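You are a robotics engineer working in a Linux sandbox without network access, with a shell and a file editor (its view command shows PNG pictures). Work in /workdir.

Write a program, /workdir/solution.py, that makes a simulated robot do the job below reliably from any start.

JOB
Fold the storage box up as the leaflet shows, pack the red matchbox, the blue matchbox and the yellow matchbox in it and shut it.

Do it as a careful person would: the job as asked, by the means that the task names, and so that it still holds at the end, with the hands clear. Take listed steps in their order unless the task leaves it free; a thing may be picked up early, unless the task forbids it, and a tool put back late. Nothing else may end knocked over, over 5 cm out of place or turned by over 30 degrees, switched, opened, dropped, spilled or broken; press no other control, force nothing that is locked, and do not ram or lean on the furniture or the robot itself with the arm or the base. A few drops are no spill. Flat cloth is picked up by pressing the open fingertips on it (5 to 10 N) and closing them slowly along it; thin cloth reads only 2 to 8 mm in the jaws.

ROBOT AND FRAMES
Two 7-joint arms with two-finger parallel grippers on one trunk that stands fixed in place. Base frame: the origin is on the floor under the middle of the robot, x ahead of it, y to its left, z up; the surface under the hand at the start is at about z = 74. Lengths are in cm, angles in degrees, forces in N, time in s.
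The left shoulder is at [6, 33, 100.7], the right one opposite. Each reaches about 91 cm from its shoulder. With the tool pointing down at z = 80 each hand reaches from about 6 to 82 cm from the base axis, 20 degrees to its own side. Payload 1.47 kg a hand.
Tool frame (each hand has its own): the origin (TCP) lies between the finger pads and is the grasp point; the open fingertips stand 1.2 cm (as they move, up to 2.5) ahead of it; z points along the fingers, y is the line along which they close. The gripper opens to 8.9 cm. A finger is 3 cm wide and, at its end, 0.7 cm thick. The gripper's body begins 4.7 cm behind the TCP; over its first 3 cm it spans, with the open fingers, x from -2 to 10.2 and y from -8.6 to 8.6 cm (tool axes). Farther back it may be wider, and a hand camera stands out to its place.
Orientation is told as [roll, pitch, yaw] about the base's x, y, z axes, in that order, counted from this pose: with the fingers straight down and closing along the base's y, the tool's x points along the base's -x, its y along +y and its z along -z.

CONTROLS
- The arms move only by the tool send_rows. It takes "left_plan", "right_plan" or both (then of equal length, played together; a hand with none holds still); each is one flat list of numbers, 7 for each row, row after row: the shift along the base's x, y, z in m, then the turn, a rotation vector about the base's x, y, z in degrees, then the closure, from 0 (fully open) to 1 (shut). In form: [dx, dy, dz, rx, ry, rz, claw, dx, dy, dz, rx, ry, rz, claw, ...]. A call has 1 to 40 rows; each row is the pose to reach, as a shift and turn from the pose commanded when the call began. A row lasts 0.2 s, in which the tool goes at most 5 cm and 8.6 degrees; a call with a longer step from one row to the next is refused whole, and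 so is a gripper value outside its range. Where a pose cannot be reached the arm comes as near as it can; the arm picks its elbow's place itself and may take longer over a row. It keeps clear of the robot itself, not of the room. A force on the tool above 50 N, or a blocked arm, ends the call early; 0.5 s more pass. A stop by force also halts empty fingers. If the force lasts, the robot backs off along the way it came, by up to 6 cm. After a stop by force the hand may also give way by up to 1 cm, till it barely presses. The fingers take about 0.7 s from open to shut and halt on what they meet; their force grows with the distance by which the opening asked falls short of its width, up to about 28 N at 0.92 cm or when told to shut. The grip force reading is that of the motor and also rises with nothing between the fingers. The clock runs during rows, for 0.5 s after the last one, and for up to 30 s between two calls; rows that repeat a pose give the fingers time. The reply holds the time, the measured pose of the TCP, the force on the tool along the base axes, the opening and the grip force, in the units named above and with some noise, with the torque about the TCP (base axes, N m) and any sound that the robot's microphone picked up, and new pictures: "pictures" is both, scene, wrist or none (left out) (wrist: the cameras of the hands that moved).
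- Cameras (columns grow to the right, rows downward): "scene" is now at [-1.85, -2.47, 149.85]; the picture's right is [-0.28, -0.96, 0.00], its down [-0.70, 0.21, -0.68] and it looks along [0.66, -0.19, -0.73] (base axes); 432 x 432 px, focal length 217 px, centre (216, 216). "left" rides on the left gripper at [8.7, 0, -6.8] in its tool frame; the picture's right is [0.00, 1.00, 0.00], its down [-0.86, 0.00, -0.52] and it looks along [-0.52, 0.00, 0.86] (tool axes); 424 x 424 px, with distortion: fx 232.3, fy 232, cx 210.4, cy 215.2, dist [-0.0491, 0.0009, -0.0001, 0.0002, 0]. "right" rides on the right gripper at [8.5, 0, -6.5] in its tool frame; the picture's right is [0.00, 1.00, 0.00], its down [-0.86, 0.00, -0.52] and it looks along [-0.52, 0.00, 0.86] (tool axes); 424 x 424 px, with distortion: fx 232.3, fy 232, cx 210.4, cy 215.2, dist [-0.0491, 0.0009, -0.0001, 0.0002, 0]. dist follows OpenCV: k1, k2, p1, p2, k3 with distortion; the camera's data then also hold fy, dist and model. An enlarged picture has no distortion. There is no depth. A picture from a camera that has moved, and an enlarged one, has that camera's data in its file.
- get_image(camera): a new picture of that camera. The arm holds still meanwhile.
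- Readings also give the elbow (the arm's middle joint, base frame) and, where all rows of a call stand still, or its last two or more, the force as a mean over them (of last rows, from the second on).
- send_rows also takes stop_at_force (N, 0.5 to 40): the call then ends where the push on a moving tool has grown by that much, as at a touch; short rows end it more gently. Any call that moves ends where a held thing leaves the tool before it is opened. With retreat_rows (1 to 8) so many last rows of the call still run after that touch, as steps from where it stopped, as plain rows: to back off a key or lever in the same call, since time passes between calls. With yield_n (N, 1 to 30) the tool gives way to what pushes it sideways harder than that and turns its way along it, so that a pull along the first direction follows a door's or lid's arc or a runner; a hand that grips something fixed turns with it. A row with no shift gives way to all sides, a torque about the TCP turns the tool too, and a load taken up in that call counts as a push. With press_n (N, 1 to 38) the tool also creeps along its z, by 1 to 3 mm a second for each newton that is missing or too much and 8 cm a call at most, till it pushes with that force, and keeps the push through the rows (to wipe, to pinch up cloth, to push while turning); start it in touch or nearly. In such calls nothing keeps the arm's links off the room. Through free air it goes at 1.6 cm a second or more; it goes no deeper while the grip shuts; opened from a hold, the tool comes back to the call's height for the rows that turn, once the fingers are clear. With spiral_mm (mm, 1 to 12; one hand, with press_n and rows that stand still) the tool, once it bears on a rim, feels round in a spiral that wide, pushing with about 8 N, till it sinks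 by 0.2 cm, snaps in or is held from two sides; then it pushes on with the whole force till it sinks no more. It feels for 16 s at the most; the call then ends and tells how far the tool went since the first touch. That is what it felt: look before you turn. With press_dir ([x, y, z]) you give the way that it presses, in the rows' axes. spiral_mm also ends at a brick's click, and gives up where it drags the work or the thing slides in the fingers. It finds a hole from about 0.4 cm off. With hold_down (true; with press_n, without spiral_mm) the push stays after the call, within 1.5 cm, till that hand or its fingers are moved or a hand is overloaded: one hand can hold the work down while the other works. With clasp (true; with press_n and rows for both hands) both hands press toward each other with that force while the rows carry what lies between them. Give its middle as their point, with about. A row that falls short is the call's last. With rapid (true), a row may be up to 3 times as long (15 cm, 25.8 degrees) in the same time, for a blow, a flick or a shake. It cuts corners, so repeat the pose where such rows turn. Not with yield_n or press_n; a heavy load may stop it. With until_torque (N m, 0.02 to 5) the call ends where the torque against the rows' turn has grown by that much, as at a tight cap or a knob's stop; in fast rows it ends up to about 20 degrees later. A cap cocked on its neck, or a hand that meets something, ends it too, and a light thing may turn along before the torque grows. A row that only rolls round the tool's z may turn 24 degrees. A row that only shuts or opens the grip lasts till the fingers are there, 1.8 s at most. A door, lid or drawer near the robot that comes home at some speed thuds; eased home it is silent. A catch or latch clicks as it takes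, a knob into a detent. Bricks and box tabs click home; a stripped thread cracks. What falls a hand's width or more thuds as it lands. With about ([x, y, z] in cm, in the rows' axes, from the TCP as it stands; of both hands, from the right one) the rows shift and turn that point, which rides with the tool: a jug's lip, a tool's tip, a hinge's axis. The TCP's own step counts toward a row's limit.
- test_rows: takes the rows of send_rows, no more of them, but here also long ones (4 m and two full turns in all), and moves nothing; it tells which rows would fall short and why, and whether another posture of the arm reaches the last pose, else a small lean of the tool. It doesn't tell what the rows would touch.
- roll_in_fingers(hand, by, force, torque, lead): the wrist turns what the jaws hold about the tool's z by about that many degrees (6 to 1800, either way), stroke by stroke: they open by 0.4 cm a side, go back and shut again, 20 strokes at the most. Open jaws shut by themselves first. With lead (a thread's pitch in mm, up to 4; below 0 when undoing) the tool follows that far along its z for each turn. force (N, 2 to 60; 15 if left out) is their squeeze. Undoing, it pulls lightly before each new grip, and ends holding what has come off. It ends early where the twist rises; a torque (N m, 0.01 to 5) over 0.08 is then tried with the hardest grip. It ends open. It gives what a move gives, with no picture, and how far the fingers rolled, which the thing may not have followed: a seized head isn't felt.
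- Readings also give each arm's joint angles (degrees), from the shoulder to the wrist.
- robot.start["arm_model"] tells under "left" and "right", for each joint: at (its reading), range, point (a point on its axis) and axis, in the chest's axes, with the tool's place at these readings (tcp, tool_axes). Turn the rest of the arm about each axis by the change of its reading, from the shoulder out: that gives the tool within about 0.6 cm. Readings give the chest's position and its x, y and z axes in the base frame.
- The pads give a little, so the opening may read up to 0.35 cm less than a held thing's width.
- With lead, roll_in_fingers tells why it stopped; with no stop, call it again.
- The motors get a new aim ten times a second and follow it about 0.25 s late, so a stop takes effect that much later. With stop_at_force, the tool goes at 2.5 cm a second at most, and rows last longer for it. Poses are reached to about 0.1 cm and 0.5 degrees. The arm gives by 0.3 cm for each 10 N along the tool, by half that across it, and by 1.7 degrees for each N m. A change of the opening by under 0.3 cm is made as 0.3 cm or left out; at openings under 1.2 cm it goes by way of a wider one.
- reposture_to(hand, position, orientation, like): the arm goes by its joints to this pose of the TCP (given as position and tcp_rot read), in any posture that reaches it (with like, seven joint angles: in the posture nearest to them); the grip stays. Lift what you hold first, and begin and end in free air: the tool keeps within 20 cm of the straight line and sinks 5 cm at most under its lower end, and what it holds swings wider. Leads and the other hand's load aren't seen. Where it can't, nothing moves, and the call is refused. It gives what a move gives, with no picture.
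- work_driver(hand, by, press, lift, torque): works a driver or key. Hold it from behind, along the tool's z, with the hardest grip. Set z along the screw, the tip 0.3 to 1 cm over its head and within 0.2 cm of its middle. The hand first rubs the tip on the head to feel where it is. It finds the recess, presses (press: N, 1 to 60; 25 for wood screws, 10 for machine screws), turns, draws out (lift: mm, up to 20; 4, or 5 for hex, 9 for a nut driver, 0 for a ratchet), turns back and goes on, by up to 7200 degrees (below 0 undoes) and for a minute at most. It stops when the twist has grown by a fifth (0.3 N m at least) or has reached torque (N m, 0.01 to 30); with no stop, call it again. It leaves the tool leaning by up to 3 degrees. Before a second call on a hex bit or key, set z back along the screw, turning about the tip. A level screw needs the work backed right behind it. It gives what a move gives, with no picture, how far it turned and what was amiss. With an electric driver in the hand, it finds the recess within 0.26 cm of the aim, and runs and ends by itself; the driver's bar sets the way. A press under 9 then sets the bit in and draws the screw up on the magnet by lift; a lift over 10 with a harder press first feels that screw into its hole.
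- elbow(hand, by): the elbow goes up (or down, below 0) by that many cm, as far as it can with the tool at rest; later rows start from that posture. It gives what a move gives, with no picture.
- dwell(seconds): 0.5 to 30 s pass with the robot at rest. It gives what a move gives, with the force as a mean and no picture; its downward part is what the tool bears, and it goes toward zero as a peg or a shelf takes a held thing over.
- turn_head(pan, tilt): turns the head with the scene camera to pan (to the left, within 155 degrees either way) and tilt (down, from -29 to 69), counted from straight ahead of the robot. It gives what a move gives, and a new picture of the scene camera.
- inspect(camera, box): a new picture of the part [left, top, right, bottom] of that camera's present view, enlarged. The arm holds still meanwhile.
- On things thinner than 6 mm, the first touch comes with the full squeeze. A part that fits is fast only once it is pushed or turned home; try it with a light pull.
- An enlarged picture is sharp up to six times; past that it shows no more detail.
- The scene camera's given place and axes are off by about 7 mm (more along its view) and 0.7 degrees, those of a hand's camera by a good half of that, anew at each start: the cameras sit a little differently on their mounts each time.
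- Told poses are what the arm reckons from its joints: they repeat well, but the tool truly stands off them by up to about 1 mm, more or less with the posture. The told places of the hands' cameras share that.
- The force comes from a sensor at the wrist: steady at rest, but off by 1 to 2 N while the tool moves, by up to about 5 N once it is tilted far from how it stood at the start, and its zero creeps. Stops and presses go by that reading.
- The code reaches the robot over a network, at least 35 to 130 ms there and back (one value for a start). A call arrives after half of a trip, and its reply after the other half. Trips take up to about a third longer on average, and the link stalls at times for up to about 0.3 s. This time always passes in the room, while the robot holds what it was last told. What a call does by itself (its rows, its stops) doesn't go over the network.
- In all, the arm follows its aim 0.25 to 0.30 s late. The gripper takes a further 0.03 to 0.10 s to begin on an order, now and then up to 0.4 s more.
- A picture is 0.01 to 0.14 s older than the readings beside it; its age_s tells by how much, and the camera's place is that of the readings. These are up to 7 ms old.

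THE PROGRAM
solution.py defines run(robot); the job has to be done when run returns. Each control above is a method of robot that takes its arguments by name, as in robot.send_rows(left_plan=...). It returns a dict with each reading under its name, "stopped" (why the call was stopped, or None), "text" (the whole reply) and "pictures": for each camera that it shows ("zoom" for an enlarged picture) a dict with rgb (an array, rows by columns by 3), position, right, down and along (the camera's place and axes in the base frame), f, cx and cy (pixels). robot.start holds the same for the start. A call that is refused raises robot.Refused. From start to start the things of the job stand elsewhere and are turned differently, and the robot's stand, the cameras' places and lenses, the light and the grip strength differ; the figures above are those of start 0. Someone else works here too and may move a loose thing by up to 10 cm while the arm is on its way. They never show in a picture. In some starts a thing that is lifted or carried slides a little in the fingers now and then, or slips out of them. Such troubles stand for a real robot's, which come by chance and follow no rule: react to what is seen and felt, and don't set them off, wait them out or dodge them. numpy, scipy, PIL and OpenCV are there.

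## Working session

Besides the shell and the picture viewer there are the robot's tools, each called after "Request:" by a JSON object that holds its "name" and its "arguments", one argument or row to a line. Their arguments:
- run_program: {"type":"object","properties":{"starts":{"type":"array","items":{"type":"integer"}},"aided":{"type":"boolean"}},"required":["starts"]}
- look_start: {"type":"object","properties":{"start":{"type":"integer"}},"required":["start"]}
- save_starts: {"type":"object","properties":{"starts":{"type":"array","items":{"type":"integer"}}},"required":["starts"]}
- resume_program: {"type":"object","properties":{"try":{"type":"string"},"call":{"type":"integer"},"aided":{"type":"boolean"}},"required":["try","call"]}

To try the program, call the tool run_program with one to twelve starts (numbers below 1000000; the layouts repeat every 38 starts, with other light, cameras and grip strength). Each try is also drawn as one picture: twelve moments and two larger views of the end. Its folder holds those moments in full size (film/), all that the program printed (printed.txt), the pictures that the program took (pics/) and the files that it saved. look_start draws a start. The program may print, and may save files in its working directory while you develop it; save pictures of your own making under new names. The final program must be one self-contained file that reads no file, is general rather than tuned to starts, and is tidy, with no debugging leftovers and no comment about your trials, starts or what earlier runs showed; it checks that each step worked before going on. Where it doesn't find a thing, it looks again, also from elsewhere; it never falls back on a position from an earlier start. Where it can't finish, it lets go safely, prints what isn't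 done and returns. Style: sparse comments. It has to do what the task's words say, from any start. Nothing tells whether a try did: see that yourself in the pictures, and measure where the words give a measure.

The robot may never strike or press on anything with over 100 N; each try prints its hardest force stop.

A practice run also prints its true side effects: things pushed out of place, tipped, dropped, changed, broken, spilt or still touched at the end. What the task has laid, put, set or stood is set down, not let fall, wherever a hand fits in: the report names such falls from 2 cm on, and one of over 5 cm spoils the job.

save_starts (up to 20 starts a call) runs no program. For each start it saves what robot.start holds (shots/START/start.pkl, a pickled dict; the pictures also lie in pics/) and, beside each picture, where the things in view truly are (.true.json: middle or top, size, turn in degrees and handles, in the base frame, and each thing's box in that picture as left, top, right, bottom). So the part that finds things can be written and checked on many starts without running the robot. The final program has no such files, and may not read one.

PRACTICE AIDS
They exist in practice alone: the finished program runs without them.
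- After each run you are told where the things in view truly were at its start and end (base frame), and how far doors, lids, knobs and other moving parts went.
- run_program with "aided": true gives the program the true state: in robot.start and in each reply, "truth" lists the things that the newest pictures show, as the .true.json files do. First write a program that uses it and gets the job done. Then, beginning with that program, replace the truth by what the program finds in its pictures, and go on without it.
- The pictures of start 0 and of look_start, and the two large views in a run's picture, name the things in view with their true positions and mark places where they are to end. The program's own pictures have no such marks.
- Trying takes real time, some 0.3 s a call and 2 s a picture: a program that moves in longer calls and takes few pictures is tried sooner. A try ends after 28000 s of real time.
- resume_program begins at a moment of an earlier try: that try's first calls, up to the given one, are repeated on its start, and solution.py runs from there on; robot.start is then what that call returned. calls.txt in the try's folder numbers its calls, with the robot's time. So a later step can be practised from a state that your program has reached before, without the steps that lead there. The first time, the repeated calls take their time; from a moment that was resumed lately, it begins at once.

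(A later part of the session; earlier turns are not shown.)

Request:
{"name": "run_program", "arguments": {
  "starts": [16,17,19,2,7,9,0,8,4,5,11,3],
  "aided": true
}}

```text
start 16: the program ran to its end; ended at 1065 s after 584 calls; force stops 0; side effects: none; picture: runs/068_start16/film.png
truly, at the start (base frame, cm): storage box middle [54.5, -29.5, 74.1], turned -71.0 degrees; red matchbox middle [71.3, -9.4, 74.8], turned -105.0 degrees; storage box inside top [54.9, -29.3, 74.2], turned -71.0 degrees; blue matchbox middle [76.7, -43.2, 74.8], turned 99.0 degrees; yellow matchbox middle [71.4, -0.6, 74.8], turned -178.0 degrees; short paste brush middle [64.4, 1.5, 83.6], turned -90.0 degrees; yellow little drawer middle [56.0, 10.5, 79.2], turned 0.0 degrees; storage box right front ear middle [50.6, -42.2, 74.1], turned to -0.0 degrees (shut 90.0, open 0.0); glue pot middle [63.5, 1.5, 77.3], turned -90.0 degrees; storage box left inner wall middle [48.9, -13.3, 74.1], turned to 0.0 degrees (shut 90.0, open 0.0); storage box right wall top middle [59.2, -42.9, 74.1], turned to 0.0 degrees (shut 90.0, open 0.0); storage box right outer wall middle [58.3, -40.1, 74.1], turned to -0.0 degrees (shut 90.0, open 0.0); storage box right inner wall middle [60.2, -45.6, 74.1], turned to 0.0 degrees (shut 90.0, open 0.0); storage box front wall middle [47.0, -32.1, 74.1], turned to 0.0 degrees (shut 90.0, open 0.0); red little drawer middle [69.5, 10.0, 79.2], turned -86.0 degrees; storage box left wall top middle [49.8, -16.0, 74.1], turned to 0.0 degrees (shut 90.0, open 0.0)
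truly, at the end (base frame, cm): storage box middle [50.7, -27.7, 74.1], turned -80.0 degrees; red matchbox middle [51.2, -32.8, 75.0], turned -169.0 degrees; storage box inside top [51.1, -27.7, 74.2], turned -80.0 degrees; blue matchbox middle [49.5, -22.9, 75.0], turned -172.0 degrees; yellow matchbox middle [50.5, -27.9, 75.0], turned -171.0 degrees; storage box right wall top middle [52.2, -36.0, 79.5], turned to 88.4 degrees (shut 90.0, open 0.0); storage box left wall top middle [49.2, -19.5, 79.5], turned to 88.8 degrees (shut 90.0, open 0.0); storage box left front ear middle [46.2, -20.0, 76.7], turned to 89.5 degrees (shut 90.0, open 0.0); storage box right outer wall middle [52.2, -36.2, 76.8], turned to 89.5 degrees (shut 90.0, open 0.0); storage box left outer wall middle [49.2, -19.3, 76.8], turned to 89.5 degrees (shut 90.0, open 0.0); storage box right lid wing middle [52.0, -35.4, 77.3], turned to 89.4 degrees (shut 90.0, open 0.0); storage box left lid wing middle [49.3, -20.2, 77.3], turned to 91.8 degrees (shut 90.0, open 0.0); storage box left inner wall middle [49.2, -19.8, 76.9], turned to 90.4 degrees (shut 90.0, open 0.0); storage box right back ear middle [55.1, -35.4, 76.6], turned to 89.5 degrees (shut 90.0, open 0.0); storage box left back ear middle [52.1, -19.0, 76.6], turned to 89.5 degrees (shut 90.0, open 0.0); short paste brush middle [64.4, 1.5, 83.6], turned -90.0 degrees
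truly, parts that move: storage box right front ear turns from 90 (shut) to 0 (open) degrees: -0 at the start, -10.5 to 161.9 on the way, 89.5 at the end; storage box left inner wall turns from 90 (shut) to 0 (open) degrees: 0 at the start, 0 to 95.6 on the way, 90.4 at the end; storage box right wall top turns from 90 (shut) to 0 (open) degrees: 0 at the start, 0 to 103.2 on the way, 88.4 at the end; storage box right outer wall turns from 90 (shut) to 0 (open) degrees: -0 at the start, -0 to 90.4 on the way, 89.5 at the end; storage box right inner wall turns from 90 (shut) to 0 (open) degrees: 0 at the start, 0 to 109.3 on the way, 90.9 at the end; storage box front wall turns from 90 (shut) to 0 (open) degrees: 0 at the start, 0 to 142.9 on the way, 89.7 at the end; storage box left wall top turns from 90 (shut) to 0 (open) degrees: 0 at the start, -0.3 to 102.8 on the way, 88.8 at the end; storage box right back ear turns from 90 (shut) to 0 (open) degrees: 0 at the start, -3.8 to 156.6 on the way, 89.5 at the end
end 584 shut t1065

start 17: the program ran to its end; ended at 1032 s after 534 calls; force stops 0; side effects: none; picture: runs/068_start17/film.png
truly, at the start (base frame, cm): storage box middle [51.3, -27.1, 74.1], turned -94.0 degrees; red matchbox middle [65.9, -8.2, 74.8], turned 27.0 degrees; storage box inside top [51.7, -27.1, 74.2], turned -94.0 degrees; blue matchbox middle [73.3, -48.7, 74.8], turned 26.0 degrees; yellow matchbox middle [73.6, -10.4, 74.8], turned -79.0 degrees; yellow little drawer middle [56.0, 10.5, 79.2], turned 0.0 degrees; short paste brush middle [64.4, 1.5, 83.6], turned -90.0 degrees; storage box right front ear middle [42.7, -37.2, 74.1], turned to -0.0 degrees (shut 90.0, open 0.0); storage box front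 wall middle [43.3, -26.6, 74.1], turned to 0.0 degrees (shut 90.0, open 0.0); storage box left inner wall middle [52.4, -10.0, 74.1], turned to 0.0 degrees (shut 90.0, open 0.0); storage box right outer wall middle [50.6, -38.3, 74.1], turned to -0.0 degrees (shut 90.0, open 0.0); storage box left front ear middle [44.1, -15.9, 74.1], turned to -0.0 degrees (shut 90.0, open 0.0); storage box right wall top middle [50.4, -41.3, 74.1], turned to 0.0 degrees (shut 90.0, open 0.0); storage box left wall top middle [52.2, -12.9, 74.1], turned to 0.0 degrees (shut 90.0, open 0.0); storage box right inner wall middle [50.2, -44.1, 74.1], turned to 0.0 degrees (shut 90.0, open 0.0); glue pot middle [63.5, 1.5, 77.3], turned -90.0 degrees
truly, at the end (base frame, cm): storage box middle [48.3, -28.1, 74.1], turned -82.0 degrees; red matchbox middle [48.9, -33.1, 75.0], turned 10.0 degrees; storage box inside top [48.7, -28.1, 74.2], turned -82.0 degrees; blue matchbox middle [47.3, -23.0, 75.0], turned 7.0 degrees; yellow matchbox middle [48.1, -28.0, 75.0], turned 10.0 degrees; storage box right wall top middle [49.5, -36.4, 79.5], turned to 87.6 degrees (shut 90.0, open 0.0); storage box left wall top middle [47.2, -19.8, 79.5], turned to 88.5 degrees (shut 90.0, open 0.0); storage box right front ear middle [46.5, -36.8, 76.7], turned to 89.5 degrees (shut 90.0, open 0.0); storage box left front ear middle [44.2, -20.2, 76.7], turned to 89.5 degrees (shut 90.0, open 0.0); storage box right outer wall middle [49.5, -36.6, 76.8], turned to 89.5 degrees (shut 90.0, open 0.0); storage box left outer wall middle [47.2, -19.6, 76.8], turned to 89.5 degrees (shut 90.0, open 0.0); storage box right lid wing middle [49.3, -35.8, 77.3], turned to 91.0 degrees (shut 90.0, open 0.0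); storage box left lid wing middle [47.2, -20.4, 77.3], turned to 90.0 degrees (shut 90.0, open 0.0); storage box left inner wall middle [47.2, -20.1, 76.9], turned to 90.8 degrees (shut 90.0, open 0.0); storage box right back ear middle [52.4, -36.0, 76.6], turned to 89.5 degrees (shut 90.0, open 0.0); storage box left back ear middle [50.2, -19.4, 76.6], turned to 89.5 degrees (shut 90.0, open 0.0)
truly, parts that move: storage box right front ear turns from 90 (shut) to 0 (open) degrees: -0 at the start, -9.2 to 161.3 on the way, 89.5 at the end; storage box front wall turns from 90 (shut) to 0 (open) degrees: 0 at the start, 0 to 142.3 on the way, 89.7 at the end; storage box left inner wall turns from 90 (shut) to 0 (open) degrees: 0 at the start, 0 to 104.3 on the way, 90.8 at the end; storage box right outer wall turns from 90 (shut) to 0 (open) degrees: -0 at the start, -0 to 90.4 on the way, 89.5 at the end; storage box left front ear turns from 90 (shut) to 0 (open) degrees: -0 at the start, -9.2 to 164.5 on the way, 89.5 at the end; storage box right wall top turns from 90 (shut) to 0 (open) degrees: 0 at the start, 0 to 103.4 on the way, 87.6 at the end; storage box left wall top turns from 90 (shut) to 0 (open) degrees: 0 at the start, -0.3 to 102.6 on the way, 88.5 at the end; storage box right inner wall turns from 90 (shut) to 0 (open) degrees: 0 at the start, 0 to 92.5 on the way, 91.7 at the end
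end 534 shut t1032

start 19: the program ran to its end; ended at 825 s after 452 calls; force stops 0; side effects: none; picture: runs/068_start19/film.png
truly, at the start (base frame, cm): storage box middle [51.3, -32.8, 74.1], turned -65.0 degrees; red matchbox middle [55.1, -9.1, 74.8], turned 20.0 degrees; storage box inside top [51.7, -32.6, 74.2], turned -65.0 degrees; blue matchbox middle [71.5, -51.5, 74.8], turned 136.0 degrees; yellow matchbox middle [68.5, -8.4, 74.8], turned 147.0 degrees; short paste brush middle [59.4, 1.5, 83.6], turned -90.0 degrees; storage box right front ear middle [48.7, -45.8, 74.1], turned to -0.0 degrees (shut 90.0, open 0.0); yellow little drawer middle [51.0, 10.5, 79.2], turned 0.0 degrees; storage box front wall middle [44.0, -36.2, 74.1], turned to 0.0 degrees (shut 90.0, open 0.0); storage box right outer wall middle [56.1, -43.0, 74.1], turned to -0.0 degrees (shut 90.0, open 0.0); storage box right wall top middle [57.3, -45.7, 74.1], turned to 0.0 degrees (shut 90.0, open 0.0); storage box right inner wall middle [58.5, -48.3, 74.1], turned to 0.0 degrees (shut 90.0, open 0.0); storage box left inner wall middle [44.1, -17.3, 74.1], turned to 0.0 degrees (shut 90.0, open 0.0); storage box right back ear middle [63.0, -39.1, 74.1], turned to 0.0 degrees (shut 90.0, open 0.0); glue pot middle [58.5, 1.5, 77.3], turned -90.0 degrees; storage box back wall middle [58.6, -29.4, 74.1], turned to -0.0 degrees (shut 90.0, open 0.0)
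truly, at the end (base frame, cm): storage box middle [43.2, -30.3, 74.1], turned -79.0 degrees; red matchbox middle [44.0, -34.7, 75.0], turned 11.0 degrees; storage box inside top [43.6, -30.3, 74.2], turned -79.0 degrees; blue matchbox middle [42.1, -25.8, 75.0], turned -168.0 degrees; yellow matchbox middle [32.1, -64.6, 74.8], turned 180.0 degrees; storage box left lid wing middle [46.6, -19.7, 84.9], turned to -0.3 degrees (shut 90.0, open 0.0); storage box left wall top middle [41.6, -22.1, 79.5], turned to 88.6 degrees (shut 90.0, open 0.0); short paste brush middle [59.4, 1.5, 83.6], turned -90.0 degrees; storage box left front ear middle [38.6, -22.7, 76.6], turned to 89.5 degrees (shut 90.0, open 0.0); storage box left outer wall middle [41.6, -21.9, 76.8], turned to 89.5 degrees (shut 90.0, open 0.0); storage box left inner wall middle [41.7, -22.4, 76.9], turned to 90.7 degrees (shut 90.0, open 0.0); storage box left back ear middle [44.6, -21.5, 76.7], turned to 89.5 degrees (shut 90.0, open 0.0); storage box tuck flap middle [48.5, -29.3, 92.4], turned to 0.4 degrees (shut 90.0, open 0.0); storage box lid middle [48.5, -29.3, 84.7], turned to 0.9 degrees (shut 90.0, open 0.0); glue pot middle [58.5, 1.5, 77.3], turned -90.0 degrees; storage box front wall middle [38.0, -31.4, 76.8], turned to 90.1 degrees (shut 90.0, open 0.0)
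truly, parts that move: storage box right front ear turns from 90 (shut) to 0 (open) degrees: -0 at the start, -12.1 to 162.8 on the way, 89.5 at the end; storage box front wall turns from 90 (shut) to 0 (open) degrees: 0 at the start, 0 to 143.7 on the way, 90.1 at the end; storage box right outer wall turns from 90 (shut) to 0 (open) degrees: -0 at the start, -0 to 90.4 on the way, 89.5 at the end; storage box right wall top turns from 90 (shut) to 0 (open) degrees: 0 at the start, 0 to 103.7 on the way, 88.6 at the end; storage box right inner wall turns from 90 (shut) to 0 (open) degrees: 0 at the start, 0 to 107.1 on the way, 90.7 at the end; storage box left inner wall turns from 90 (shut) to 0 (open) degrees: 0 at the start, 0 to 100.8 on the way, 90.7 at the end; storage box right back ear turns from 90 (shut) to 0 (open) degrees: 0 at the start, -3.9 to 161.4 on the way, 89.5 at the end; storage box back wall turns from 90 (shut) to 0 (open) degrees: -0 at the start, -0 to 90.1 on the way, 89.3 at the end
! 423 pack3 Letting go because the yellow matchbox was not found.
! 451 pack3 Letting go because the yellow matchbox was not found.
STOP 451 pack3
end 452 pack3 t825

start 2: the program ran to its end; ended at 1055 s after 542 calls; force stops 0; side effects: none; picture: runs/068_start2/film.png
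truly, at the start (base frame, cm): storage box middle [54.4, -22.5, 74.1], turned -87.0 degrees; red matchbox middle [72.3, 5.3, 74.8], turned -30.0 degrees; storage box inside top [54.8, -22.5, 74.2], turned -87.0 degrees; blue matchbox middle [68.7, -40.1, 74.8], turned -161.0 degrees; yellow matchbox middle [73.9, -5.0, 74.8], turned -31.0 degrees; short edging strip middle [61.5, 48.3, 75.7], turned -2.0 degrees; short edging strip middle [61.5, 45.2, 75.7], turned 2.0 degrees; long edging strip middle [61.5, 42.1, 75.7], turned 1.0 degrees; storage box right inner wall middle [55.3, -39.6, 74.1], turned to 0.0 degrees (shut 90.0, open 0.0); storage box right front ear middle [47.1, -33.6, 74.1], turned to -0.0 degrees (shut 90.0, open 0.0); storage box right wall top middle [55.2, -36.7, 74.1], turned to 0.0 degrees (shut 90.0, open 0.0); storage box right outer wall middle [55.0, -33.8, 74.1], turned to -0.0 degrees (shut 90.0, open 0.0); storage box right back ear middle [62.9, -32.8, 74.1], turned to 0.0 degrees (shut 90.0, open 0.0); little chest middle [64.5, 30.7, 78.4], turned -90.0 degrees; storage box front wall middle [46.4, -22.9, 74.1], turned to 0.0 degrees (shut 90.0, open 0.0); storage box right lid wing middle [71.1, -31.4, 74.1], turned to 0.0 degrees (shut 90.0, open 0.0)
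truly, at the end (base frame, cm): storage box left wall top middle [49.1, -19.7, 79.5], turned to 89.8 degrees (shut 90.0, open 0.0); storage box right wall top middle [51.6, -36.3, 79.5], turned to 88.6 degrees (shut 90.0, open 0.0); storage box left outer wall middle [49.1, -19.5, 76.8], turned to 89.5 degrees (shut 90.0, open 0.0); storage box right outer wall middle [51.7, -36.5, 76.8], turned to 89.5 degrees (shut 90.0, open 0.0); storage box right lid wing middle [51.5, -35.7, 77.3], turned to 88.9 degrees (shut 90.0, open 0.0); storage box left inner wall middle [49.2, -20.0, 76.9], turned to 89.5 degrees (shut 90.0, open 0.0); storage box lid middle [50.4, -28.0, 79.3], turned to 91.5 degrees (shut 90.0, open 0.0); short paste brush middle [64.4, 6.5, 83.6], turned -90.0 degrees; storage box front wall middle [45.1, -28.8, 76.8], turned to 89.7 degrees (shut 90.0, open 0.0); yellow little drawer middle [56.0, 15.5, 79.2], turned 0.0 degrees; glue pot middle [63.5, 6.5, 77.3], turned -90.0 degrees; red little drawer middle [69.5, 15.0, 79.2], turned -86.0 degrees; orange round tray middle [44.7, -86.6, 75.2], turned -168.0 degrees; green round tray middle [55.5, -86.6, 75.2], turned 174.0 degrees
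truly, parts that move: storage box right inner wall turns from 90 (shut) to 0 (open) degrees: 0 at the start, 0 to 105.7 on the way, 90.6 at the end; storage box right front ear turns from 90 (shut) to 0 (open) degrees: -0 at the start, -10.5 to 163.7 on the way, 89.5 at the end; storage box right wall top turns from 90 (shut) to 0 (open) degrees: 0 at the start, 0 to 103.7 on the way, 88.6 at the end; storage box right outer wall turns from 90 (shut) to 0 (open) degrees: -0 at the start, -0 to 90.4 on the way, 89.5 at the end; storage box right back ear turns from 90 (shut) to 0 (open) degrees: 0 at the start, -4.1 to 159.1 on the way, 89.5 at the end; storage box front wall turns from 90 (shut) to 0 (open) degrees: 0 at the start, 0 to 142.9 on the way, 89.7 at the end; storage box right lid wing turns from 90 (shut) to 0 (open) degrees: 0 at the start, -8.4 to 150.6 on the way, 88.9 at the end; storage box back wall turns from 90 (shut) to 0 (open) degrees: -0 at the start, -0 to 90.8 on the way, 90.8 at the end
end 542 shut t1055

start 7: the program ran to its end; ended at 1025 s after 547 calls; force stops 0; side effects: none; picture: runs/068_start7/film.png
truly, at the start (base frame, cm): storage box middle [56.7, -29.9, 74.1], turned -109.0 degrees; red matchbox middle [70.3, -6.8, 74.8], turned -3.0 degrees; storage box inside top [57.0, -30.1, 74.2], turned -109.0 degrees; blue matchbox middle [62.5, -48.7, 74.8], turned -129.0 degrees; yellow matchbox middle [77.1, 2.8, 74.8], turned 45.0 degrees; short edging strip middle [61.5, 48.3, 75.7], turned -2.0 degrees; short edging strip middle [61.5, 45.2, 75.7], turned 1.0 degrees; long edging strip middle [61.5, 42.1, 75.7], turned 1.0 degrees; storage box right front ear middle [45.8, -37.5, 74.1],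 turned to -0.0 degrees (shut 90.0, open 0.0); storage box right inner wall middle [51.2, -46.1, 74.1], turned to 0.0 degrees (shut 90.0, open 0.0); storage box right wall top middle [52.1, -43.4, 74.1], turned to 0.0 degrees (shut 90.0, open 0.0); storage box right outer wall middle [53.0, -40.6, 74.1], turned to -0.0 degrees (shut 90.0, open 0.0); little chest middle [64.5, 30.7, 78.4], turned -90.0 degrees; storage box front wall middle [49.1, -27.4, 74.1], turned to 0.0 degrees (shut 90.0, open 0.0); storage box right back ear middle [60.7, -42.6, 74.1], turned to 0.0 degrees (shut 90.0, open 0.0); yellow little drawer middle [56.0, 15.5, 79.2], turned 0.0 degrees
truly, at the end (base frame, cm): yellow matchbox middle [48.7, -28.5, 75.0], turned 5.0 degrees; storage box right wall top middle [49.5, -36.9, 79.5], turned to 88.5 degrees (shut 90.0, open 0.0); storage box left wall top middle [48.2, -20.2, 79.5], turned to 88.6 degrees (shut 90.0, open 0.0); storage box right outer wall middle [49.6, -37.1, 76.8], turned to 89.5 degrees (shut 90.0, open 0.0); storage box left outer wall middle [48.2, -20.0, 76.8], turned to 89.5 degrees (shut 90.0, open 0.0); storage box right lid wing middle [49.4, -36.3, 77.3], turned to 90.3 degrees (shut 90.0, open 0.0); storage box left inner wall middle [48.2, -20.5, 76.9], turned to 90.6 degrees (shut 90.0, open 0.0); storage box lid middle [48.9, -28.6, 79.3], turned to 91.5 degrees (shut 90.0, open 0.0); short paste brush middle [64.4, 6.5, 83.6], turned -90.0 degrees; storage box front wall middle [43.5, -29.0, 76.8], turned to 89.7 degrees (shut 90.0, open 0.0); yellow little drawer middle [56.0, 15.5, 79.2], turned 0.0 degrees; glue pot middle [63.5, 6.5, 77.3], turned -90.0 degrees; red little drawer middle [69.5, 15.0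, 79.2], turned -86.0 degrees; orange round tray middle [44.6, -86.6, 75.2], turned -168.0 degrees; green round tray middle [55.4, -86.6, 75.2], turned 174.0 degrees
truly, parts that move: storage box right front ear turns from 90 (shut) to 0 (open) degrees: -0 at the start, -10 to 160.1 on the way, 89.5 at the end; storage box right inner wall turns from 90 (shut) to 0 (open) degrees: 0 at the start, 0 to 104 on the way, 90.8 at the end; storage box right wall top turns from 90 (shut) to 0 (open) degrees: 0 at the start, 0 to 103.7 on the way, 88.5 at the end; storage box right outer wall turns from 90 (shut) to 0 (open) degrees: -0 at the start, -0 to 90.5 on the way, 89.5 at the end; storage box front wall turns from 90 (shut) to 0 (open) degrees: 0 at the start, 0 to 142.7 on the way, 89.7 at the end; storage box right back ear turns from 90 (shut) to 0 (open) degrees: 0 at the start, -3.9 to 162.2 on the way, 89.5 at the end; storage box back wall turns from 90 (shut) to 0 (open) degrees: -0 at the start, -0 to 90.8 on the way, 90.8 at the end; storage box left front ear turns from 90 (shut) to 0 (open) degrees: -0 at the start, -10 to 164 on the way, 89.5 at the end
end 547 shut t1025

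start 9: the program ran to its end; ended at 1039 s after 536 calls; force stops 0; side effects: none; picture: runs/068_start9/film.png
truly, at the start (base frame, cm): storage box middle [53.9, -32.8, 74.1], turned -82.0 degrees; red matchbox middle [63.3, -12.8, 74.8], turned -19.0 degrees; storage box inside top [54.3, -32.7, 74.2], turned -82.0 degrees; blue matchbox middle [69.8, -46.4, 74.8], turned 159.0 degrees; yellow matchbox middle [73.7, -6.8, 74.8], turned -81.0 degrees; storage box right front ear middle [47.7, -44.5, 74.1], turned to -0.0 degrees (shut 90.0, open 0.0); storage box front wall middle [46.0, -33.9, 74.1], turned to 0.0 degrees (shut 90.0, open 0.0); storage box right outer wall middle [55.6, -44.0, 74.1], turned to -0.0 degrees (shut 90.0, open 0.0); storage box right wall top middle [56.0, -46.9, 74.1], turned to 0.0 degrees (shut 90.0, open 0.0); storage box right inner wall middle [56.4, -49.7, 74.1], turned to 0.0 degrees (shut 90.0, open 0.0); storage box left front ear middle [44.6, -23.4, 74.1], turned to -0.0 degrees (shut 90.0, open 0.0); storage box right back ear middle [63.3, -42.2, 74.1], turned to 0.0 degrees (shut 90.0, open 0.0); storage box back wall middle [61.9, -31.6, 74.1], turned to -0.0 degrees (shut 90.0, open 0.0); short paste brush middle [64.4, 1.5, 83.6], turned -90.0 degrees; storage box left outer wall middle [52.3, -21.6, 74.1], turned to -0.0 degrees (shut 90.0, open 0.0); yellow little drawer middle [56.0, 10.5, 79.2], turned 0.0 degrees
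truly, at the end (base frame, cm): storage box middle [49.4, -28.2, 74.1], turned -80.0 degrees; red matchbox middle [50.1, -33.3, 75.0], turned 10.0 degrees; storage box inside top [49.8, -28.2, 74.2], turned -80.0 degrees; blue matchbox middle [48.4, -23.3, 75.0], turned -170.0 degrees; yellow matchbox middle [49.1, -28.3, 75.0], turned 9.0 degrees; storage box right wall top middle [50.8, -36.5, 79.5], turned to 88.7 degrees (shut 90.0, open 0.0); storage box left wall top middle [48.0, -20.0, 79.5], turned to 88.8 degrees (shut 90.0, open 0.0); storage box right front ear middle [47.8, -37.0, 76.6], turned to 89.5 degrees (shut 90.0, open 0.0); storage box left front ear middle [45.0, -20.5, 76.6], turned to 89.5 degrees (shut 90.0, open 0.0); storage box right outer wall middle [50.8, -36.7, 76.8], turned to 89.5 degrees (shut 90.0, open 0.0); storage box right lid wing middle [50.6, -35.8, 77.3], turned to 91.5 degrees (shut 90.0, open 0.0); storage box left outer wall middle [47.9, -19.7, 76.8], turned to 89.5 degrees (shut 90.0, open 0.0); storage box right inner wall middle [50.7, -36.2, 76.9], turned to 90.5 degrees (shut 90.0, open 0.0); storage box left lid wing middle [48.0, -20.7, 77.3], turned to 91.9 degrees (shut 90.0, open 0.0); storage box left inner wall middle [48.0, -20.2, 76.9], turned to 90.4 degrees (shut 90.0, open 0.0); storage box right back ear middle [53.7, -36.0, 76.6], turned to 89.5 degrees (shut 90.0, open 0.0)
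truly, parts that move: storage box right front ear turns from 90 (shut) to 0 (open) degrees: -0 at the start, -10.8 to 162.2 on the way, 89.5 at the end; storage box front wall turns from 90 (shut) to 0 (open) degrees: 0 at the start, 0 to 143.1 on the way, 89.8 at the end; storage box right outer wall turns from 90 (shut) to 0 (open) degrees: -0 at the start, -0 to 90.4 on the way, 89.5 at the end; storage box right wall top turns from 90 (shut) to 0 (open) degrees: 0 at the start, 0 to 103.6 on the way, 88.7 at the end; storage box right inner wall turns from 90 (shut) to 0 (open) degrees: 0 at the start, 0 to 104.2 on the way, 90.5 at the end; storage box left front ear turns from 90 (shut) to 0 (open) degrees: -0 at the start, -10.8 to 163.8 on the way, 89.5 at the end; storage box right back ear turns from 90 (shut) to 0 (open) degrees: 0 at the start, -3.6 to 162.2 on the way, 89.5 at the end; storage box back wall turns from 90 (shut) to 0 (open) degrees: -0 at the start, -0 to 90.7 on the way, 90.7 at the end
end 536 shut t1039

start 0: the program ran to its end; ended at 1028 s after 568 calls; force stops 0; side effects: none; picture: runs/068_start0/film.png
truly, at the start (base frame, cm): storage box middle [48.3, -33.9, 74.1], turned -85.0 degrees; red matchbox middle [58.5, -11.3, 74.8], turned -7.0 degrees; storage box inside top [48.7, -33.9, 74.2], turned -85.0 degrees; blue matchbox middle [66.4, -51.8, 74.8], turned -1.0 degrees; yellow matchbox middle [74.0, -3.6, 74.8], turned -108.0 degrees; short paste brush middle [59.4, 1.5, 83.6], turned -90.0 degrees; yellow little drawer middle [51.0, 10.5, 79.2], turned 0.0 degrees; glue pot middle [58.5, 1.5, 77.3], turned -90.0 degrees; red little drawer middle [64.5, 10.0, 79.2], turned -86.0 degrees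; storage box right wall top middle [49.5, -48.1, 74.1], turned to 0.0 degrees (shut 90.0, open 0.0); storage box right front ear middle [41.4, -45.2, 74.1], turned to -0.0 degrees (shut 90.0, open 0.0); storage box right inner wall middle [49.8, -51.0, 74.1], turned to 0.0 degrees (shut 90.0, open 0.0); storage box right outer wall middle [49.3, -45.2, 74.1], turned to -0.0 degrees (shut 90.0, open 0.0); storage box right back ear middle [57.1, -43.9, 74.1], turned to 0.0 degrees (shut 90.0, open 0.0); storage box front wall middle [40.3, -34.6, 74.1], turned to 0.0 degrees (shut 90.0, open 0.0); storage box left inner wall middle [46.9, -16.9, 74.1], turned to 0.0 degrees (shut 90.0, open 0.0)
truly, at the end (base frame, cm): storage box middle [44.5, -29.6, 74.1], turned -80.0 degrees; red matchbox middle [45.4, -34.9, 75.0], turned 12.0 degrees; storage box inside top [44.9, -29.6, 74.2], turned -80.0 degrees; yellow matchbox middle [44.3, -29.9, 75.0], turned -170.0 degrees; storage box right wall top middle [46.0, -37.9, 79.5], turned to 87.6 degrees (shut 90.0, open 0.0); storage box left wall top middle [43.0, -21.4, 79.5], turned to 88.7 degrees (shut 90.0, open 0.0); storage box left front ear middle [40.0, -21.9, 76.7], turned to 89.5 degrees (shut 90.0, open 0.0); storage box right outer wall middle [46.0, -38.1, 76.8], turned to 89.5 degrees (shut 90.0, open 0.0); storage box left outer wall middle [43.0, -21.2, 76.8], turned to 89.5 degrees (shut 90.0, open 0.0); storage box right lid wing middle [45.8, -37.3, 77.3], turned to 89.7 degrees (shut 90.0, open 0.0); storage box left lid wing middle [43.1, -22.0, 77.3], turned to 91.1 degrees (shut 90.0, open 0.0); storage box left inner wall middle [43.1, -21.7, 76.9], turned to 90.6 degrees (shut 90.0, open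 0.0); storage box left back ear middle [46.0, -20.9, 76.6], turned to 89.5 degrees (shut 90.0, open 0.0); storage box lid middle [44.5, -29.6, 79.3], turned to 91.5 degrees (shut 90.0, open 0.0); short paste brush middle [59.4, 1.5, 83.6], turned -90.0 degrees; yellow little drawer middle [51.0, 10.5, 79.2], turned 0.0 degrees
truly, parts that move: storage box right wall top turns from 90 (shut) to 0 (open) degrees: 0 at the start, 0 to 103.5 on the way, 87.6 at the end; storage box right front ear turns from 90 (shut) to 0 (open) degrees: -0 at the start, -9.5 to 165.3 on the way, 89.5 at the end; storage box right inner wall turns from 90 (shut) to 0 (open) degrees: 0 at the start, 0 to 95.9 on the way, 91.7 at the end; storage box right outer wall turns from 90 (shut) to 0 (open) degrees: -0 at the start, -0 to 90.4 on the way, 89.5 at the end; storage box right back ear turns from 90 (shut) to 0 (open) degrees: 0 at the start, -4.4 to 158.2 on the way, 89.5 at the end; storage box front wall turns from 90 (shut) to 0 (open) degrees: 0 at the start, 0 to 142.4 on the way, 89.7 at the end; storage box left inner wall turns from 90 (shut) to 0 (open) degrees: 0 at the start, 0 to 104.3 on the way, 90.6 at the end; storage box back wall turns from 90 (shut) to 0 (open) degrees: -0 at the start, -0.1 to 90.8 on the way, 90.8 at the end
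end 568 shut t1028

start 8: the program ran to its end; ended at 1045 s after 543 calls; force stops 0; side effects: none; picture: runs/068_start8/film.png
truly, at the start (base frame, cm): storage box middle [41.8, -28.1, 74.1], turned -97.0 degrees; red matchbox middle [52.6, -4.8, 74.8], turned -145.0 degrees; storage box inside top [42.2, -28.1, 74.2], turned -97.0 degrees; blue matchbox middle [61.4, -42.6, 75.0], turned -24.0 degrees; yellow matchbox middle [56.2, 6.1, 74.8], turned 66.0 degrees; short paste brush middle [49.4, 6.5, 83.6], turned -90.0 degrees; storage box right front ear middle [32.6, -37.6, 74.1], turned to -0.0 degrees (shut 90.0, open 0.0); storage box right outer wall middle [40.4, -39.3, 74.1], turned to 0.0 degrees (shut 90.0, open 0.0); storage box right wall top middle [40.0, -42.2, 74.1], turned to 0.0 degrees (shut 90.0, open 0.0); storage box right inner wall middle [39.6, -45.0, 74.1], turned to 0.0 degrees (shut 90.0, open 0.0); storage box front wall middle [33.9, -27.0, 74.1], turned to -0.0 degrees (shut 90.0, open 0.0); storage box right back ear middle [48.3, -39.7, 74.1], turned to 0.0 degrees (shut 90.0, open 0.0); glue pot middle [48.5, 6.5, 77.3], turned -90.0 degrees; storage box back wall middle [49.8, -29.1, 74.1], turned to -0.0 degrees (shut 90.0, open 0.0); yellow little drawer middle [41.0, 15.5, 79.2], turned 0.0 degrees; storage box left front ear middle [35.4, -16.5, 74.1], turned to -0.0 degrees (shut 90.0, open 0.0)
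truly, at the end (base frame, cm): storage box middle [36.7, -32.6, 74.1], turned -75.0 degrees; red matchbox middle [37.6, -37.2, 75.0], turned -161.0 degrees; storage box inside top [37.0, -32.4, 74.2], turned -75.0 degrees; blue matchbox middle [35.1, -28.1, 75.0], turned 15.0 degrees; yellow matchbox middle [36.3, -32.6, 75.0], turned 15.0 degrees; storage box left wall top middle [34.5, -24.5, 79.5], turned to 88.8 degrees (shut 90.0, open 0.0); storage box right wall top middle [38.8, -40.6, 79.5], turned to 87.7 degrees (shut 90.0, open 0.0); storage box left front ear middle [31.6, -25.3, 76.6], turned to 89.5 degrees (shut 90.0, open 0.0); storage box left outer wall middle [34.4, -24.2, 76.8], turned to 89.5 degrees (shut 90.0, open 0.0); storage box right outer wall middle [38.9, -40.9, 76.8], turned to 89.5 degrees (shut 90.0, open 0.0); storage box left lid wing middle [34.6, -25.1, 77.3], turned to 89.4 degrees (shut 90.0, open 0.0); storage box right lid wing middle [38.6, -40.1, 77.3], turned to 89.2 degrees (shut 90.0, open 0.0); storage box left inner wall middle [34.6, -24.7, 76.9], turned to 90.5 degrees (shut 90.0, open 0.0); storage box right back ear middle [41.7, -39.9, 76.6], turned to 89.5 degrees (shut 90.0, open 0.0); storage box left back ear middle [37.4, -23.7, 76.6], turned to 89.5 degrees (shut 90.0, open 0.0); storage box lid middle [36.7, -32.5, 79.3], turned to 91.5 degrees (shut 90.0, open 0.0)
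truly, parts that move: storage box right front ear turns from 90 (shut) to 0 (open) degrees: -0 at the start, -14.4 to 164.6 on the way, 89.5 at the end; storage box right outer wall turns from 90 (shut) to 0 (open) degrees: 0 at the start, 0 to 90.4 on the way, 89.5 at the end; storage box right wall top turns from 90 (shut) to 0 (open) degrees: 0 at the start, 0 to 103.3 on the way, 87.7 at the end; storage box right inner wall turns from 90 (shut) to 0 (open) degrees: 0 at the start, 0 to 94.5 on the way, 91.7 at the end; storage box front wall turns from 90 (shut) to 0 (open) degrees: -0 at the start, -0 to 144.8 on the way, 89.8 at the end; storage box right back ear turns from 90 (shut) to 0 (open) degrees: 0 at the start, -4.1 to 161.2 on the way, 89.5 at the end; storage box back wall turns from 90 (shut) to 0 (open) degrees: -0 at the start, -0 to 90.9 on the way, 90.7 at the end; storage box left front ear turns from 90 (shut) to 0 (open) degrees: -0 at the start, -14.4 to 163.4 on the way, 89.5 at the end
end 543 shut t1045

start 4: the program ran to its end; ended at 1090 s after 565 calls; force stops 0; side effects: none; picture: runs/068_start4/film.png
truly, at the start (base frame, cm): storage box middle [63.0, -24.2, 74.1], turned -58.0 degrees; red matchbox middle [78.1, -0.3, 74.8], turned 7.0 degrees; storage box inside top [63.3, -24.0, 74.2], turned -58.0 degrees; blue matchbox middle [66.3, -48.7, 74.8], turned 126.0 degrees; yellow matchbox middle [83.6, -7.4, 75.0], turned -58.0 degrees; storage box right front ear middle [61.9, -37.4, 74.1], turned to -0.0 degrees (shut 90.0, open 0.0); storage box front wall middle [56.2, -28.5, 74.1], turned to 0.0 degrees (shut 90.0, open 0.0); short paste brush middle [69.4, 1.5, 83.6], turned -90.0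 degrees; yellow little drawer middle [61.0, 10.5, 79.2], turned 0.0 degrees; storage box right outer wall middle [68.9, -33.8, 74.1], turned to -0.0 degrees (shut 90.0, open 0.0); storage box left front ear middle [50.6, -19.3, 74.1], turned to -0.0 degrees (shut 90.0, open 0.0); storage box right wall top middle [70.5, -36.3, 74.1], turned to -0.0 degrees (shut 90.0, open 0.0); storage box left inner wall middle [53.9, -9.7, 74.1], turned to 0.0 degrees (shut 90.0, open 0.0); storage box right inner wall middle [72.0, -38.7, 74.1], turned to 0.0 degrees (shut 90.0, open 0.0); storage box left wall top middle [55.4, -12.1, 74.1], turned to 0.0 degrees (shut 90.0, open 0.0); glue pot middle [68.5, 1.5, 77.3], turned -90.0 degrees
truly, at the end (base frame, cm): storage box middle [54.9, -25.9, 74.1], turned -85.0 degrees; red matchbox middle [55.1, -31.0, 75.0], turned 5.0 degrees; storage box inside top [55.3, -25.9, 74.2], turned -85.0 degrees; blue matchbox middle [54.3, -20.9, 75.0], turned -177.0 degrees; yellow matchbox middle [54.9, -25.9, 75.0], turned 5.0 degrees; storage box right wall top middle [55.6, -34.3, 79.5], turned to 88.6 degrees (shut 90.0, open 0.0); storage box left wall top middle [54.2, -17.6, 79.5], turned to 88.4 degrees (shut 90.0, open 0.0); storage box right front ear middle [52.6, -34.5, 76.7], turned to 89.5 degrees (shut 90.0, open 0.0); storage box left front ear middle [51.2, -17.8, 76.7], turned to 89.5 degrees (shut 90.0, open 0.0); storage box right outer wall middle [55.6, -34.5, 76.8], turned to 89.5 degrees (shut 90.0, open 0.0); storage box right lid wing middle [55.5, -33.7, 77.3], turned to 89.5 degrees (shut 90.0, open 0.0); storage box left outer wall middle [54.2, -17.3, 76.8], turned to 89.5 degrees (shut 90.0, open 0.0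); storage box right inner wall middle [55.6, -34.0, 76.9], turned to 90.7 degrees (shut 90.0, open 0.0); storage box left lid wing middle [54.2, -18.2, 77.3], turned to 91.3 degrees (shut 90.0, open 0.0); storage box left inner wall middle [54.2, -17.9, 76.9], turned to 90.9 degrees (shut 90.0, open 0.0); storage box right back ear middle [58.6, -34.0, 76.6], turned to 89.5 degrees (shut 90.0, open 0.0)
truly, parts that move: storage box right front ear turns from 90 (shut) to 0 (open) degrees: -0 at the start, -10.9 to 162.7 on the way, 89.5 at the end; storage box front wall turns from 90 (shut) to 0 (open) degrees: 0 at the start, 0 to 143.1 on the way, 89.7 at the end; storage box right outer wall turns from 90 (shut) to 0 (open) degrees: -0 at the start, -0 to 90.4 on the way, 89.5 at the end; storage box left front ear turns from 90 (shut) to 0 (open) degrees: -0 at the start, -10.9 to 159.5 on the way, 89.5 at the end; storage box right wall top turns from 90 (shut) to 0 (open) degrees: -0 at the start, -0 to 103.6 on the way, 88.6 at the end; storage box left inner wall turns from 90 (shut) to 0 (open) degrees: 0 at the start, 0 to 106.7 on the way, 90.9 at the end; storage box right inner wall turns from 90 (shut) to 0 (open) degrees: 0 at the start, 0 to 98.3 on the way, 90.7 at the end; storage box left wall top turns from 90 (shut) to 0 (open) degrees: 0 at the start, -0.4 to 102.9 on the way, 88.4 at the end
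end 565 shut t1090

start 5: the program ran to its end; ended at 1041 s after 554 calls; force stops 0; side effects: none; picture: runs/068_start5/film.png
truly, at the start (base frame, cm): storage box middle [60.3, -25.3, 74.1], turned -76.0 degrees; red matchbox middle [70.0, -3.0, 74.8], turned 65.0 degrees; storage box inside top [60.7, -25.2, 74.2], turned -76.0 degrees; blue matchbox middle [80.9, -42.2, 74.8], turned 77.0 degrees; yellow matchbox middle [76.6, 4.8, 74.8], turned -146.0 degrees; yellow little drawer middle [61.0, 15.5, 79.2], turned 0.0 degrees; storage box right front ear middle [55.2, -37.5, 74.1], turned to -0.0 degrees (shut 90.0, open 0.0); short paste brush middle [69.4, 6.5, 83.6], turned -90.0 degrees; storage box front wall middle [52.5, -27.2, 74.1], turned to 0.0 degrees (shut 90.0, open 0.0); storage box right outer wall middle [63.0, -36.2, 74.1], turned to -0.0 degrees (shut 90.0, open 0.0); storage box right wall top middle [63.7, -39.1, 74.1], turned to 0.0 degrees (shut 90.0, open 0.0); storage box left inner wall middle [56.2, -8.6, 74.1], turned to 0.0 degrees (shut 90.0, open 0.0); storage box right inner wall middle [64.4, -41.9, 74.1], turned to 0.0 degrees (shut 90.0, open 0.0); glue pot middle [68.5, 6.5, 77.3], turned -90.0 degrees; storage box left wall top middle [56.9, -11.4, 74.1], turned to 0.0 degrees (shut 90.0, open 0.0); storage box left front ear middle [50.1, -16.8, 74.1], turned to -0.0 degrees (shut 90.0, open 0.0)
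truly, at the end (base frame, cm): storage box middle [54.3, -26.0, 74.1], turned -84.0 degrees; red matchbox middle [54.6, -31.0, 75.0], turned 8.0 degrees; storage box inside top [54.7, -26.0, 74.2], turned -84.0 degrees; blue matchbox middle [53.6, -21.0, 75.0], turned 5.0 degrees; yellow matchbox middle [54.0, -26.0, 75.0], turned -174.0 degrees; storage box right wall top middle [55.2, -34.3, 79.5], turned to 88.2 degrees (shut 90.0, open 0.0); storage box left wall top middle [53.3, -17.7, 79.5], turned to 87.8 degrees (shut 90.0, open 0.0); storage box left front ear middle [50.3, -18.0, 76.6], turned to 89.5 degrees (shut 90.0, open 0.0); storage box right outer wall middle [55.2, -34.5, 76.8], turned to 89.5 degrees (shut 90.0, open 0.0); storage box left outer wall middle [53.3, -17.5, 76.8], turned to 89.5 degrees (shut 90.0, open 0.0); storage box right lid wing middle [55.1, -33.7, 77.3], turned to 90.1 degrees (shut 90.0, open 0.0); storage box left lid wing middle [53.4, -18.4, 77.3], turned to 91.6 degrees (shut 90.0, open 0.0); storage box left inner wall middle [53.4, -18.0, 76.9], turned to 91.4 degrees (shut 90.0, open 0.0); storage box right back ear middle [58.2, -34.0, 76.6], turned to 89.5 degrees (shut 90.0, open 0.0); storage box left back ear middle [56.3, -17.4, 76.6], turned to 89.5 degrees (shut 90.0, open 0.0); short paste brush middle [69.4, 6.5, 83.6], turned -90.0 degrees
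truly, parts that move: storage box right front ear turns from 90 (shut) to 0 (open) degrees: -0 at the start, -8.8 to 159.8 on the way, 89.5 at the end; storage box front wall turns from 90 (shut) to 0 (open) degrees: 0 at the start, 0 to 142.1 on the way, 90 at the end; storage box right outer wall turns from 90 (shut) to 0 (open) degrees: -0 at the start, -0 to 90.4 on the way, 89.5 at the end; storage box right wall top turns from 90 (shut) to 0 (open) degrees: 0 at the start, 0 to 103.6 on the way, 88.2 at the end; storage box left inner wall turns from 90 (shut) to 0 (open) degrees: 0 at the start, 0 to 92.2 on the way, 91.4 at the end; storage box right inner wall turns from 90 (shut) to 0 (open) degrees: 0 at the start, 0 to 92.6 on the way, 91.2 at the end; storage box left wall top turns from 90 (shut) to 0 (open) degrees: 0 at the start, -0.4 to 103.4 on the way, 87.8 at the end; storage box left front ear turns from 90 (shut) to 0 (open) degrees: -0 at the start, -8.8 to 164.4 on the way, 89.5 at the end
end 554 shut t1041

start 11: the program ran to its end; ended at 1052 s after 557 calls; force stops 0; side effects: none; picture: runs/068_start11/film.png
truly, at the start (base frame, cm): storage box middle [52.6, -29.1, 74.1], turned -83.0 degrees; red matchbox middle [71.1, -8.3, 74.8], turned 139.0 degrees; storage box inside top [53.0, -29.0, 74.2], turned -83.0 degrees; blue matchbox middle [70.5, -45.6, 74.8], turned -31.0 degrees; yellow matchbox middle [81.2, 2.9, 74.8], turned 9.0 degrees; short paste brush middle [59.4, 6.5, 83.6], turned -90.0 degrees; storage box right front ear middle [46.2, -40.7, 74.1], turned to -0.0 degrees (shut 90.0, open 0.0); storage box front wall middle [44.7, -30.1, 74.1], turned to 0.0 degrees (shut 90.0, open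 0.0); storage box right outer wall middle [54.1, -40.3, 74.1], turned to -0.0 degrees (shut 90.0, open 0.0); storage box right wall top middle [54.5, -43.2, 74.1], turned to 0.0 degrees (shut 90.0, open 0.0); storage box right inner wall middle [54.8, -46.0, 74.1], turned to 0.0 degrees (shut 90.0, open 0.0); yellow little drawer middle [51.0, 15.5, 79.2], turned 0.0 degrees; storage box left front ear middle [43.5, -19.5, 74.1], turned to -0.0 degrees (shut 90.0, open 0.0); storage box right back ear middle [61.8, -38.6, 74.1], turned to 0.0 degrees (shut 90.0, open 0.0); glue pot middle [58.5, 6.5, 77.3], turned -90.0 degrees; storage box back wall middle [60.6, -28.0, 74.1], turned to -0.0 degrees (shut 90.0, open 0.0)
truly, at the end (base frame, cm): storage box middle [45.8, -29.6, 74.1], turned -81.0 degrees; red matchbox middle [46.6, -34.5, 75.0], turned -171.0 degrees; storage box inside top [46.2, -29.6, 74.2], turned -81.0 degrees; blue matchbox middle [45.0, -24.9, 75.0], turned 9.0 degrees; yellow matchbox middle [45.8, -29.7, 75.0], turned 8.0 degrees; storage box right wall top middle [47.1, -37.9, 79.5], turned to 87.7 degrees (shut 90.0, open 0.0); storage box left wall top middle [44.6, -21.3, 79.5], turned to 88.9 degrees (shut 90.0, open 0.0); storage box left front ear middle [41.6, -21.8, 76.7], turned to 89.5 degrees (shut 90.0, open 0.0); storage box right outer wall middle [47.1, -38.1, 76.8], turned to 89.5 degrees (shut 90.0, open 0.0); storage box left outer wall middle [44.5, -21.1, 76.8], turned to 89.5 degrees (shut 90.0, open 0.0); storage box right lid wing middle [47.0, -37.2, 77.3], turned to 91.7 degrees (shut 90.0, open 0.0); storage box left lid wing middle [44.6, -22.0, 77.3], turned to 90.8 degrees (shut 90.0, open 0.0); storage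 box left inner wall middle [44.6, -21.6, 76.9], turned to 90.3 degrees (shut 90.0, open 0.0); storage box right back ear middle [50.1, -37.4, 76.6], turned to 89.5 degrees (shut 90.0, open 0.0); storage box left back ear middle [47.5, -20.9, 76.6], turned to 89.5 degrees (shut 90.0, open 0.0); storage box lid middle [45.9, -29.6, 79.3], turned to 91.5 degrees (shut 90.0, open 0.0)
truly, parts that move: storage box right front ear turns from 90 (shut) to 0 (open) degrees: -0 at the start, -13.4 to 162.8 on the way, 89.5 at the end; storage box front wall turns from 90 (shut) to 0 (open) degrees: 0 at the start, 0 to 144.4 on the way, 89.7 at the end; storage box right outer wall turns from 90 (shut) to 0 (open) degrees: -0 at the start, -0 to 90.4 on the way, 89.5 at the end; storage box right wall top turns from 90 (shut) to 0 (open) degrees: 0 at the start, -0.1 to 103.6 on the way, 87.7 at the end; storage box right inner wall turns from 90 (shut) to 0 (open) degrees: 0 at the start, -0.1 to 99.7 on the way, 91.8 at the end; storage box left front ear turns from 90 (shut) to 0 (open) degrees: -0 at the start, -13.4 to 161.9 on the way, 89.5 at the end; storage box right back ear turns from 90 (shut) to 0 (open) degrees: 0 at the start, -3.9 to 162.7 on the way, 89.5 at the end; storage box back wall turns from 90 (shut) to 0 (open) degrees: -0 at the start, -0.1 to 90.8 on the way, 90.8 at the end
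end 557 shut t1052

start 3: the program ran to its end; ended at 1025 s after 545 calls; force stops 0; side effects: none; picture: runs/068_start3/film.png
truly, at the start (base frame, cm): storage box middle [42.8, -18.4, 74.1], turned -124.0 degrees; red matchbox middle [69.7, 1.2, 74.8], turned -34.0 degrees; storage box inside top [43.1, -18.6, 74.2], turned -124.0 degrees; blue matchbox middle [60.9, -47.0, 74.8], turned 7.0 degrees; yellow matchbox middle [62.0, -0.1, 74.8], turned 114.0 degrees; short paste brush middle [49.4, 6.5, 83.6], turned -90.0 degrees; storage box right back ear middle [43.4, -31.6, 74.1], turned to 0.0 degrees (shut 90.0, open 0.0); yellow little drawer middle [41.0, 15.5, 79.2], turned 0.0 degrees; storage box right lid wing middle [50.8, -35.5, 74.1], turned to 0.0 degrees (shut 90.0, open 0.0); storage box right inner wall middle [33.3, -32.6, 74.1], turned to 0.0 degrees (shut 90.0, open 0.0); storage box right wall top middle [34.9, -30.2, 74.1], turned to 0.0 degrees (shut 90.0, open 0.0); glue pot middle [48.5, 6.5, 77.3], turned -90.0 degrees; storage box right outer wall middle [36.5, -27.8, 74.1], turned to -0.0 degrees (shut 90.0, open 0.0); storage box left front ear middle [42.2, -5.1, 74.1], turned to -0.0 degrees (shut 90.0, open 0.0); red little drawer middle [54.5, 15.0, 79.2], turned -86.0 degrees; storage box back wall middle [49.5, -22.9, 74.1], turned to -0.0 degrees (shut 90.0, open 0.0)
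truly, at the end (base frame, cm): storage box middle [36.4, -32.6, 74.1], turned -75.0 degrees; red matchbox middle [37.3, -36.9, 75.0], turned 14.0 degrees; storage box inside top [36.8, -32.5, 74.2], turned -75.0 degrees; blue matchbox middle [35.0, -28.4, 75.0], turned 15.0 degrees; yellow matchbox middle [36.1, -32.8, 75.0], turned -165.0 degrees; storage box left wall top middle [34.2, -24.5, 79.5], turned to 87.2 degrees (shut 90.0, open 0.0); storage box right wall top middle [38.5, -40.7, 79.5], turned to 88.7 degrees (shut 90.0, open 0.0); storage box left front ear middle [31.3, -25.3, 76.7], turned to 89.5 degrees (shut 90.0, open 0.0); storage box right front ear middle [35.6, -41.4, 76.7], turned to 89.5 degrees (shut 90.0, open 0.0); storage box left outer wall middle [34.2, -24.2, 76.8], turned to 89.5 degrees (shut 90.0, open 0.0); storage box right outer wall middle [38.6, -40.9, 76.8], turned to 89.5 degrees (shut 90.0, open 0.0); storage box left lid wing middle [34.4, -25.2, 77.3], turned to 93.0 degrees (shut 90.0, open 0.0); storage box left inner wall middle [34.3, -24.7, 76.9], turned to 92.0 degrees (shut 90.0, open 0.0); storage box right lid wing middle [38.3, -40.1, 77.3], turned to 88.9 degrees (shut 90.0, open 0.0); storage box right inner wall middle [38.4, -40.4, 76.9], turned to 90.5 degrees (shut 90.0, open 0.0); storage box left back ear middle [37.1, -23.7, 76.6], turned to 89.5 degrees (shut 90.0, open 0.0)
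truly, parts that move: storage box right back ear turns from 90 (shut) to 0 (open) degrees: 0 at the start, -3.7 to 159.3 on the way, 89.5 at the end; storage box right lid wing turns from 90 (shut) to 0 (open) degrees: 0 at the start, -11.3 to 151.2 on the way, 88.9 at the end; storage box right inner wall turns from 90 (shut) to 0 (open) degrees: 0 at the start, 0 to 103.4 on the way, 90.5 at the end; storage box right wall top turns from 90 (shut) to 0 (open) degrees: 0 at the start, 0 to 103.5 on the way, 88.7 at the end; storage box right outer wall turns from 90 (shut) to 0 (open) degrees: -0 at the start, -0 to 90.4 on the way, 89.5 at the end; storage box left front ear turns from 90 (shut) to 0 (open) degrees: -0 at the start, -13.4 to 163.3 on the way, 89.5 at the end; storage box back wall turns from 90 (shut) to 0 (open) degrees: -0 at the start, -0 to 90.8 on the way, 90.8 at the end; storage box lid turns from 90 (shut) to 0 (open) degrees: -0 at the start, -3.1 to 91.5 on the way, 91.5 at the end
end 545 shut t1025
```

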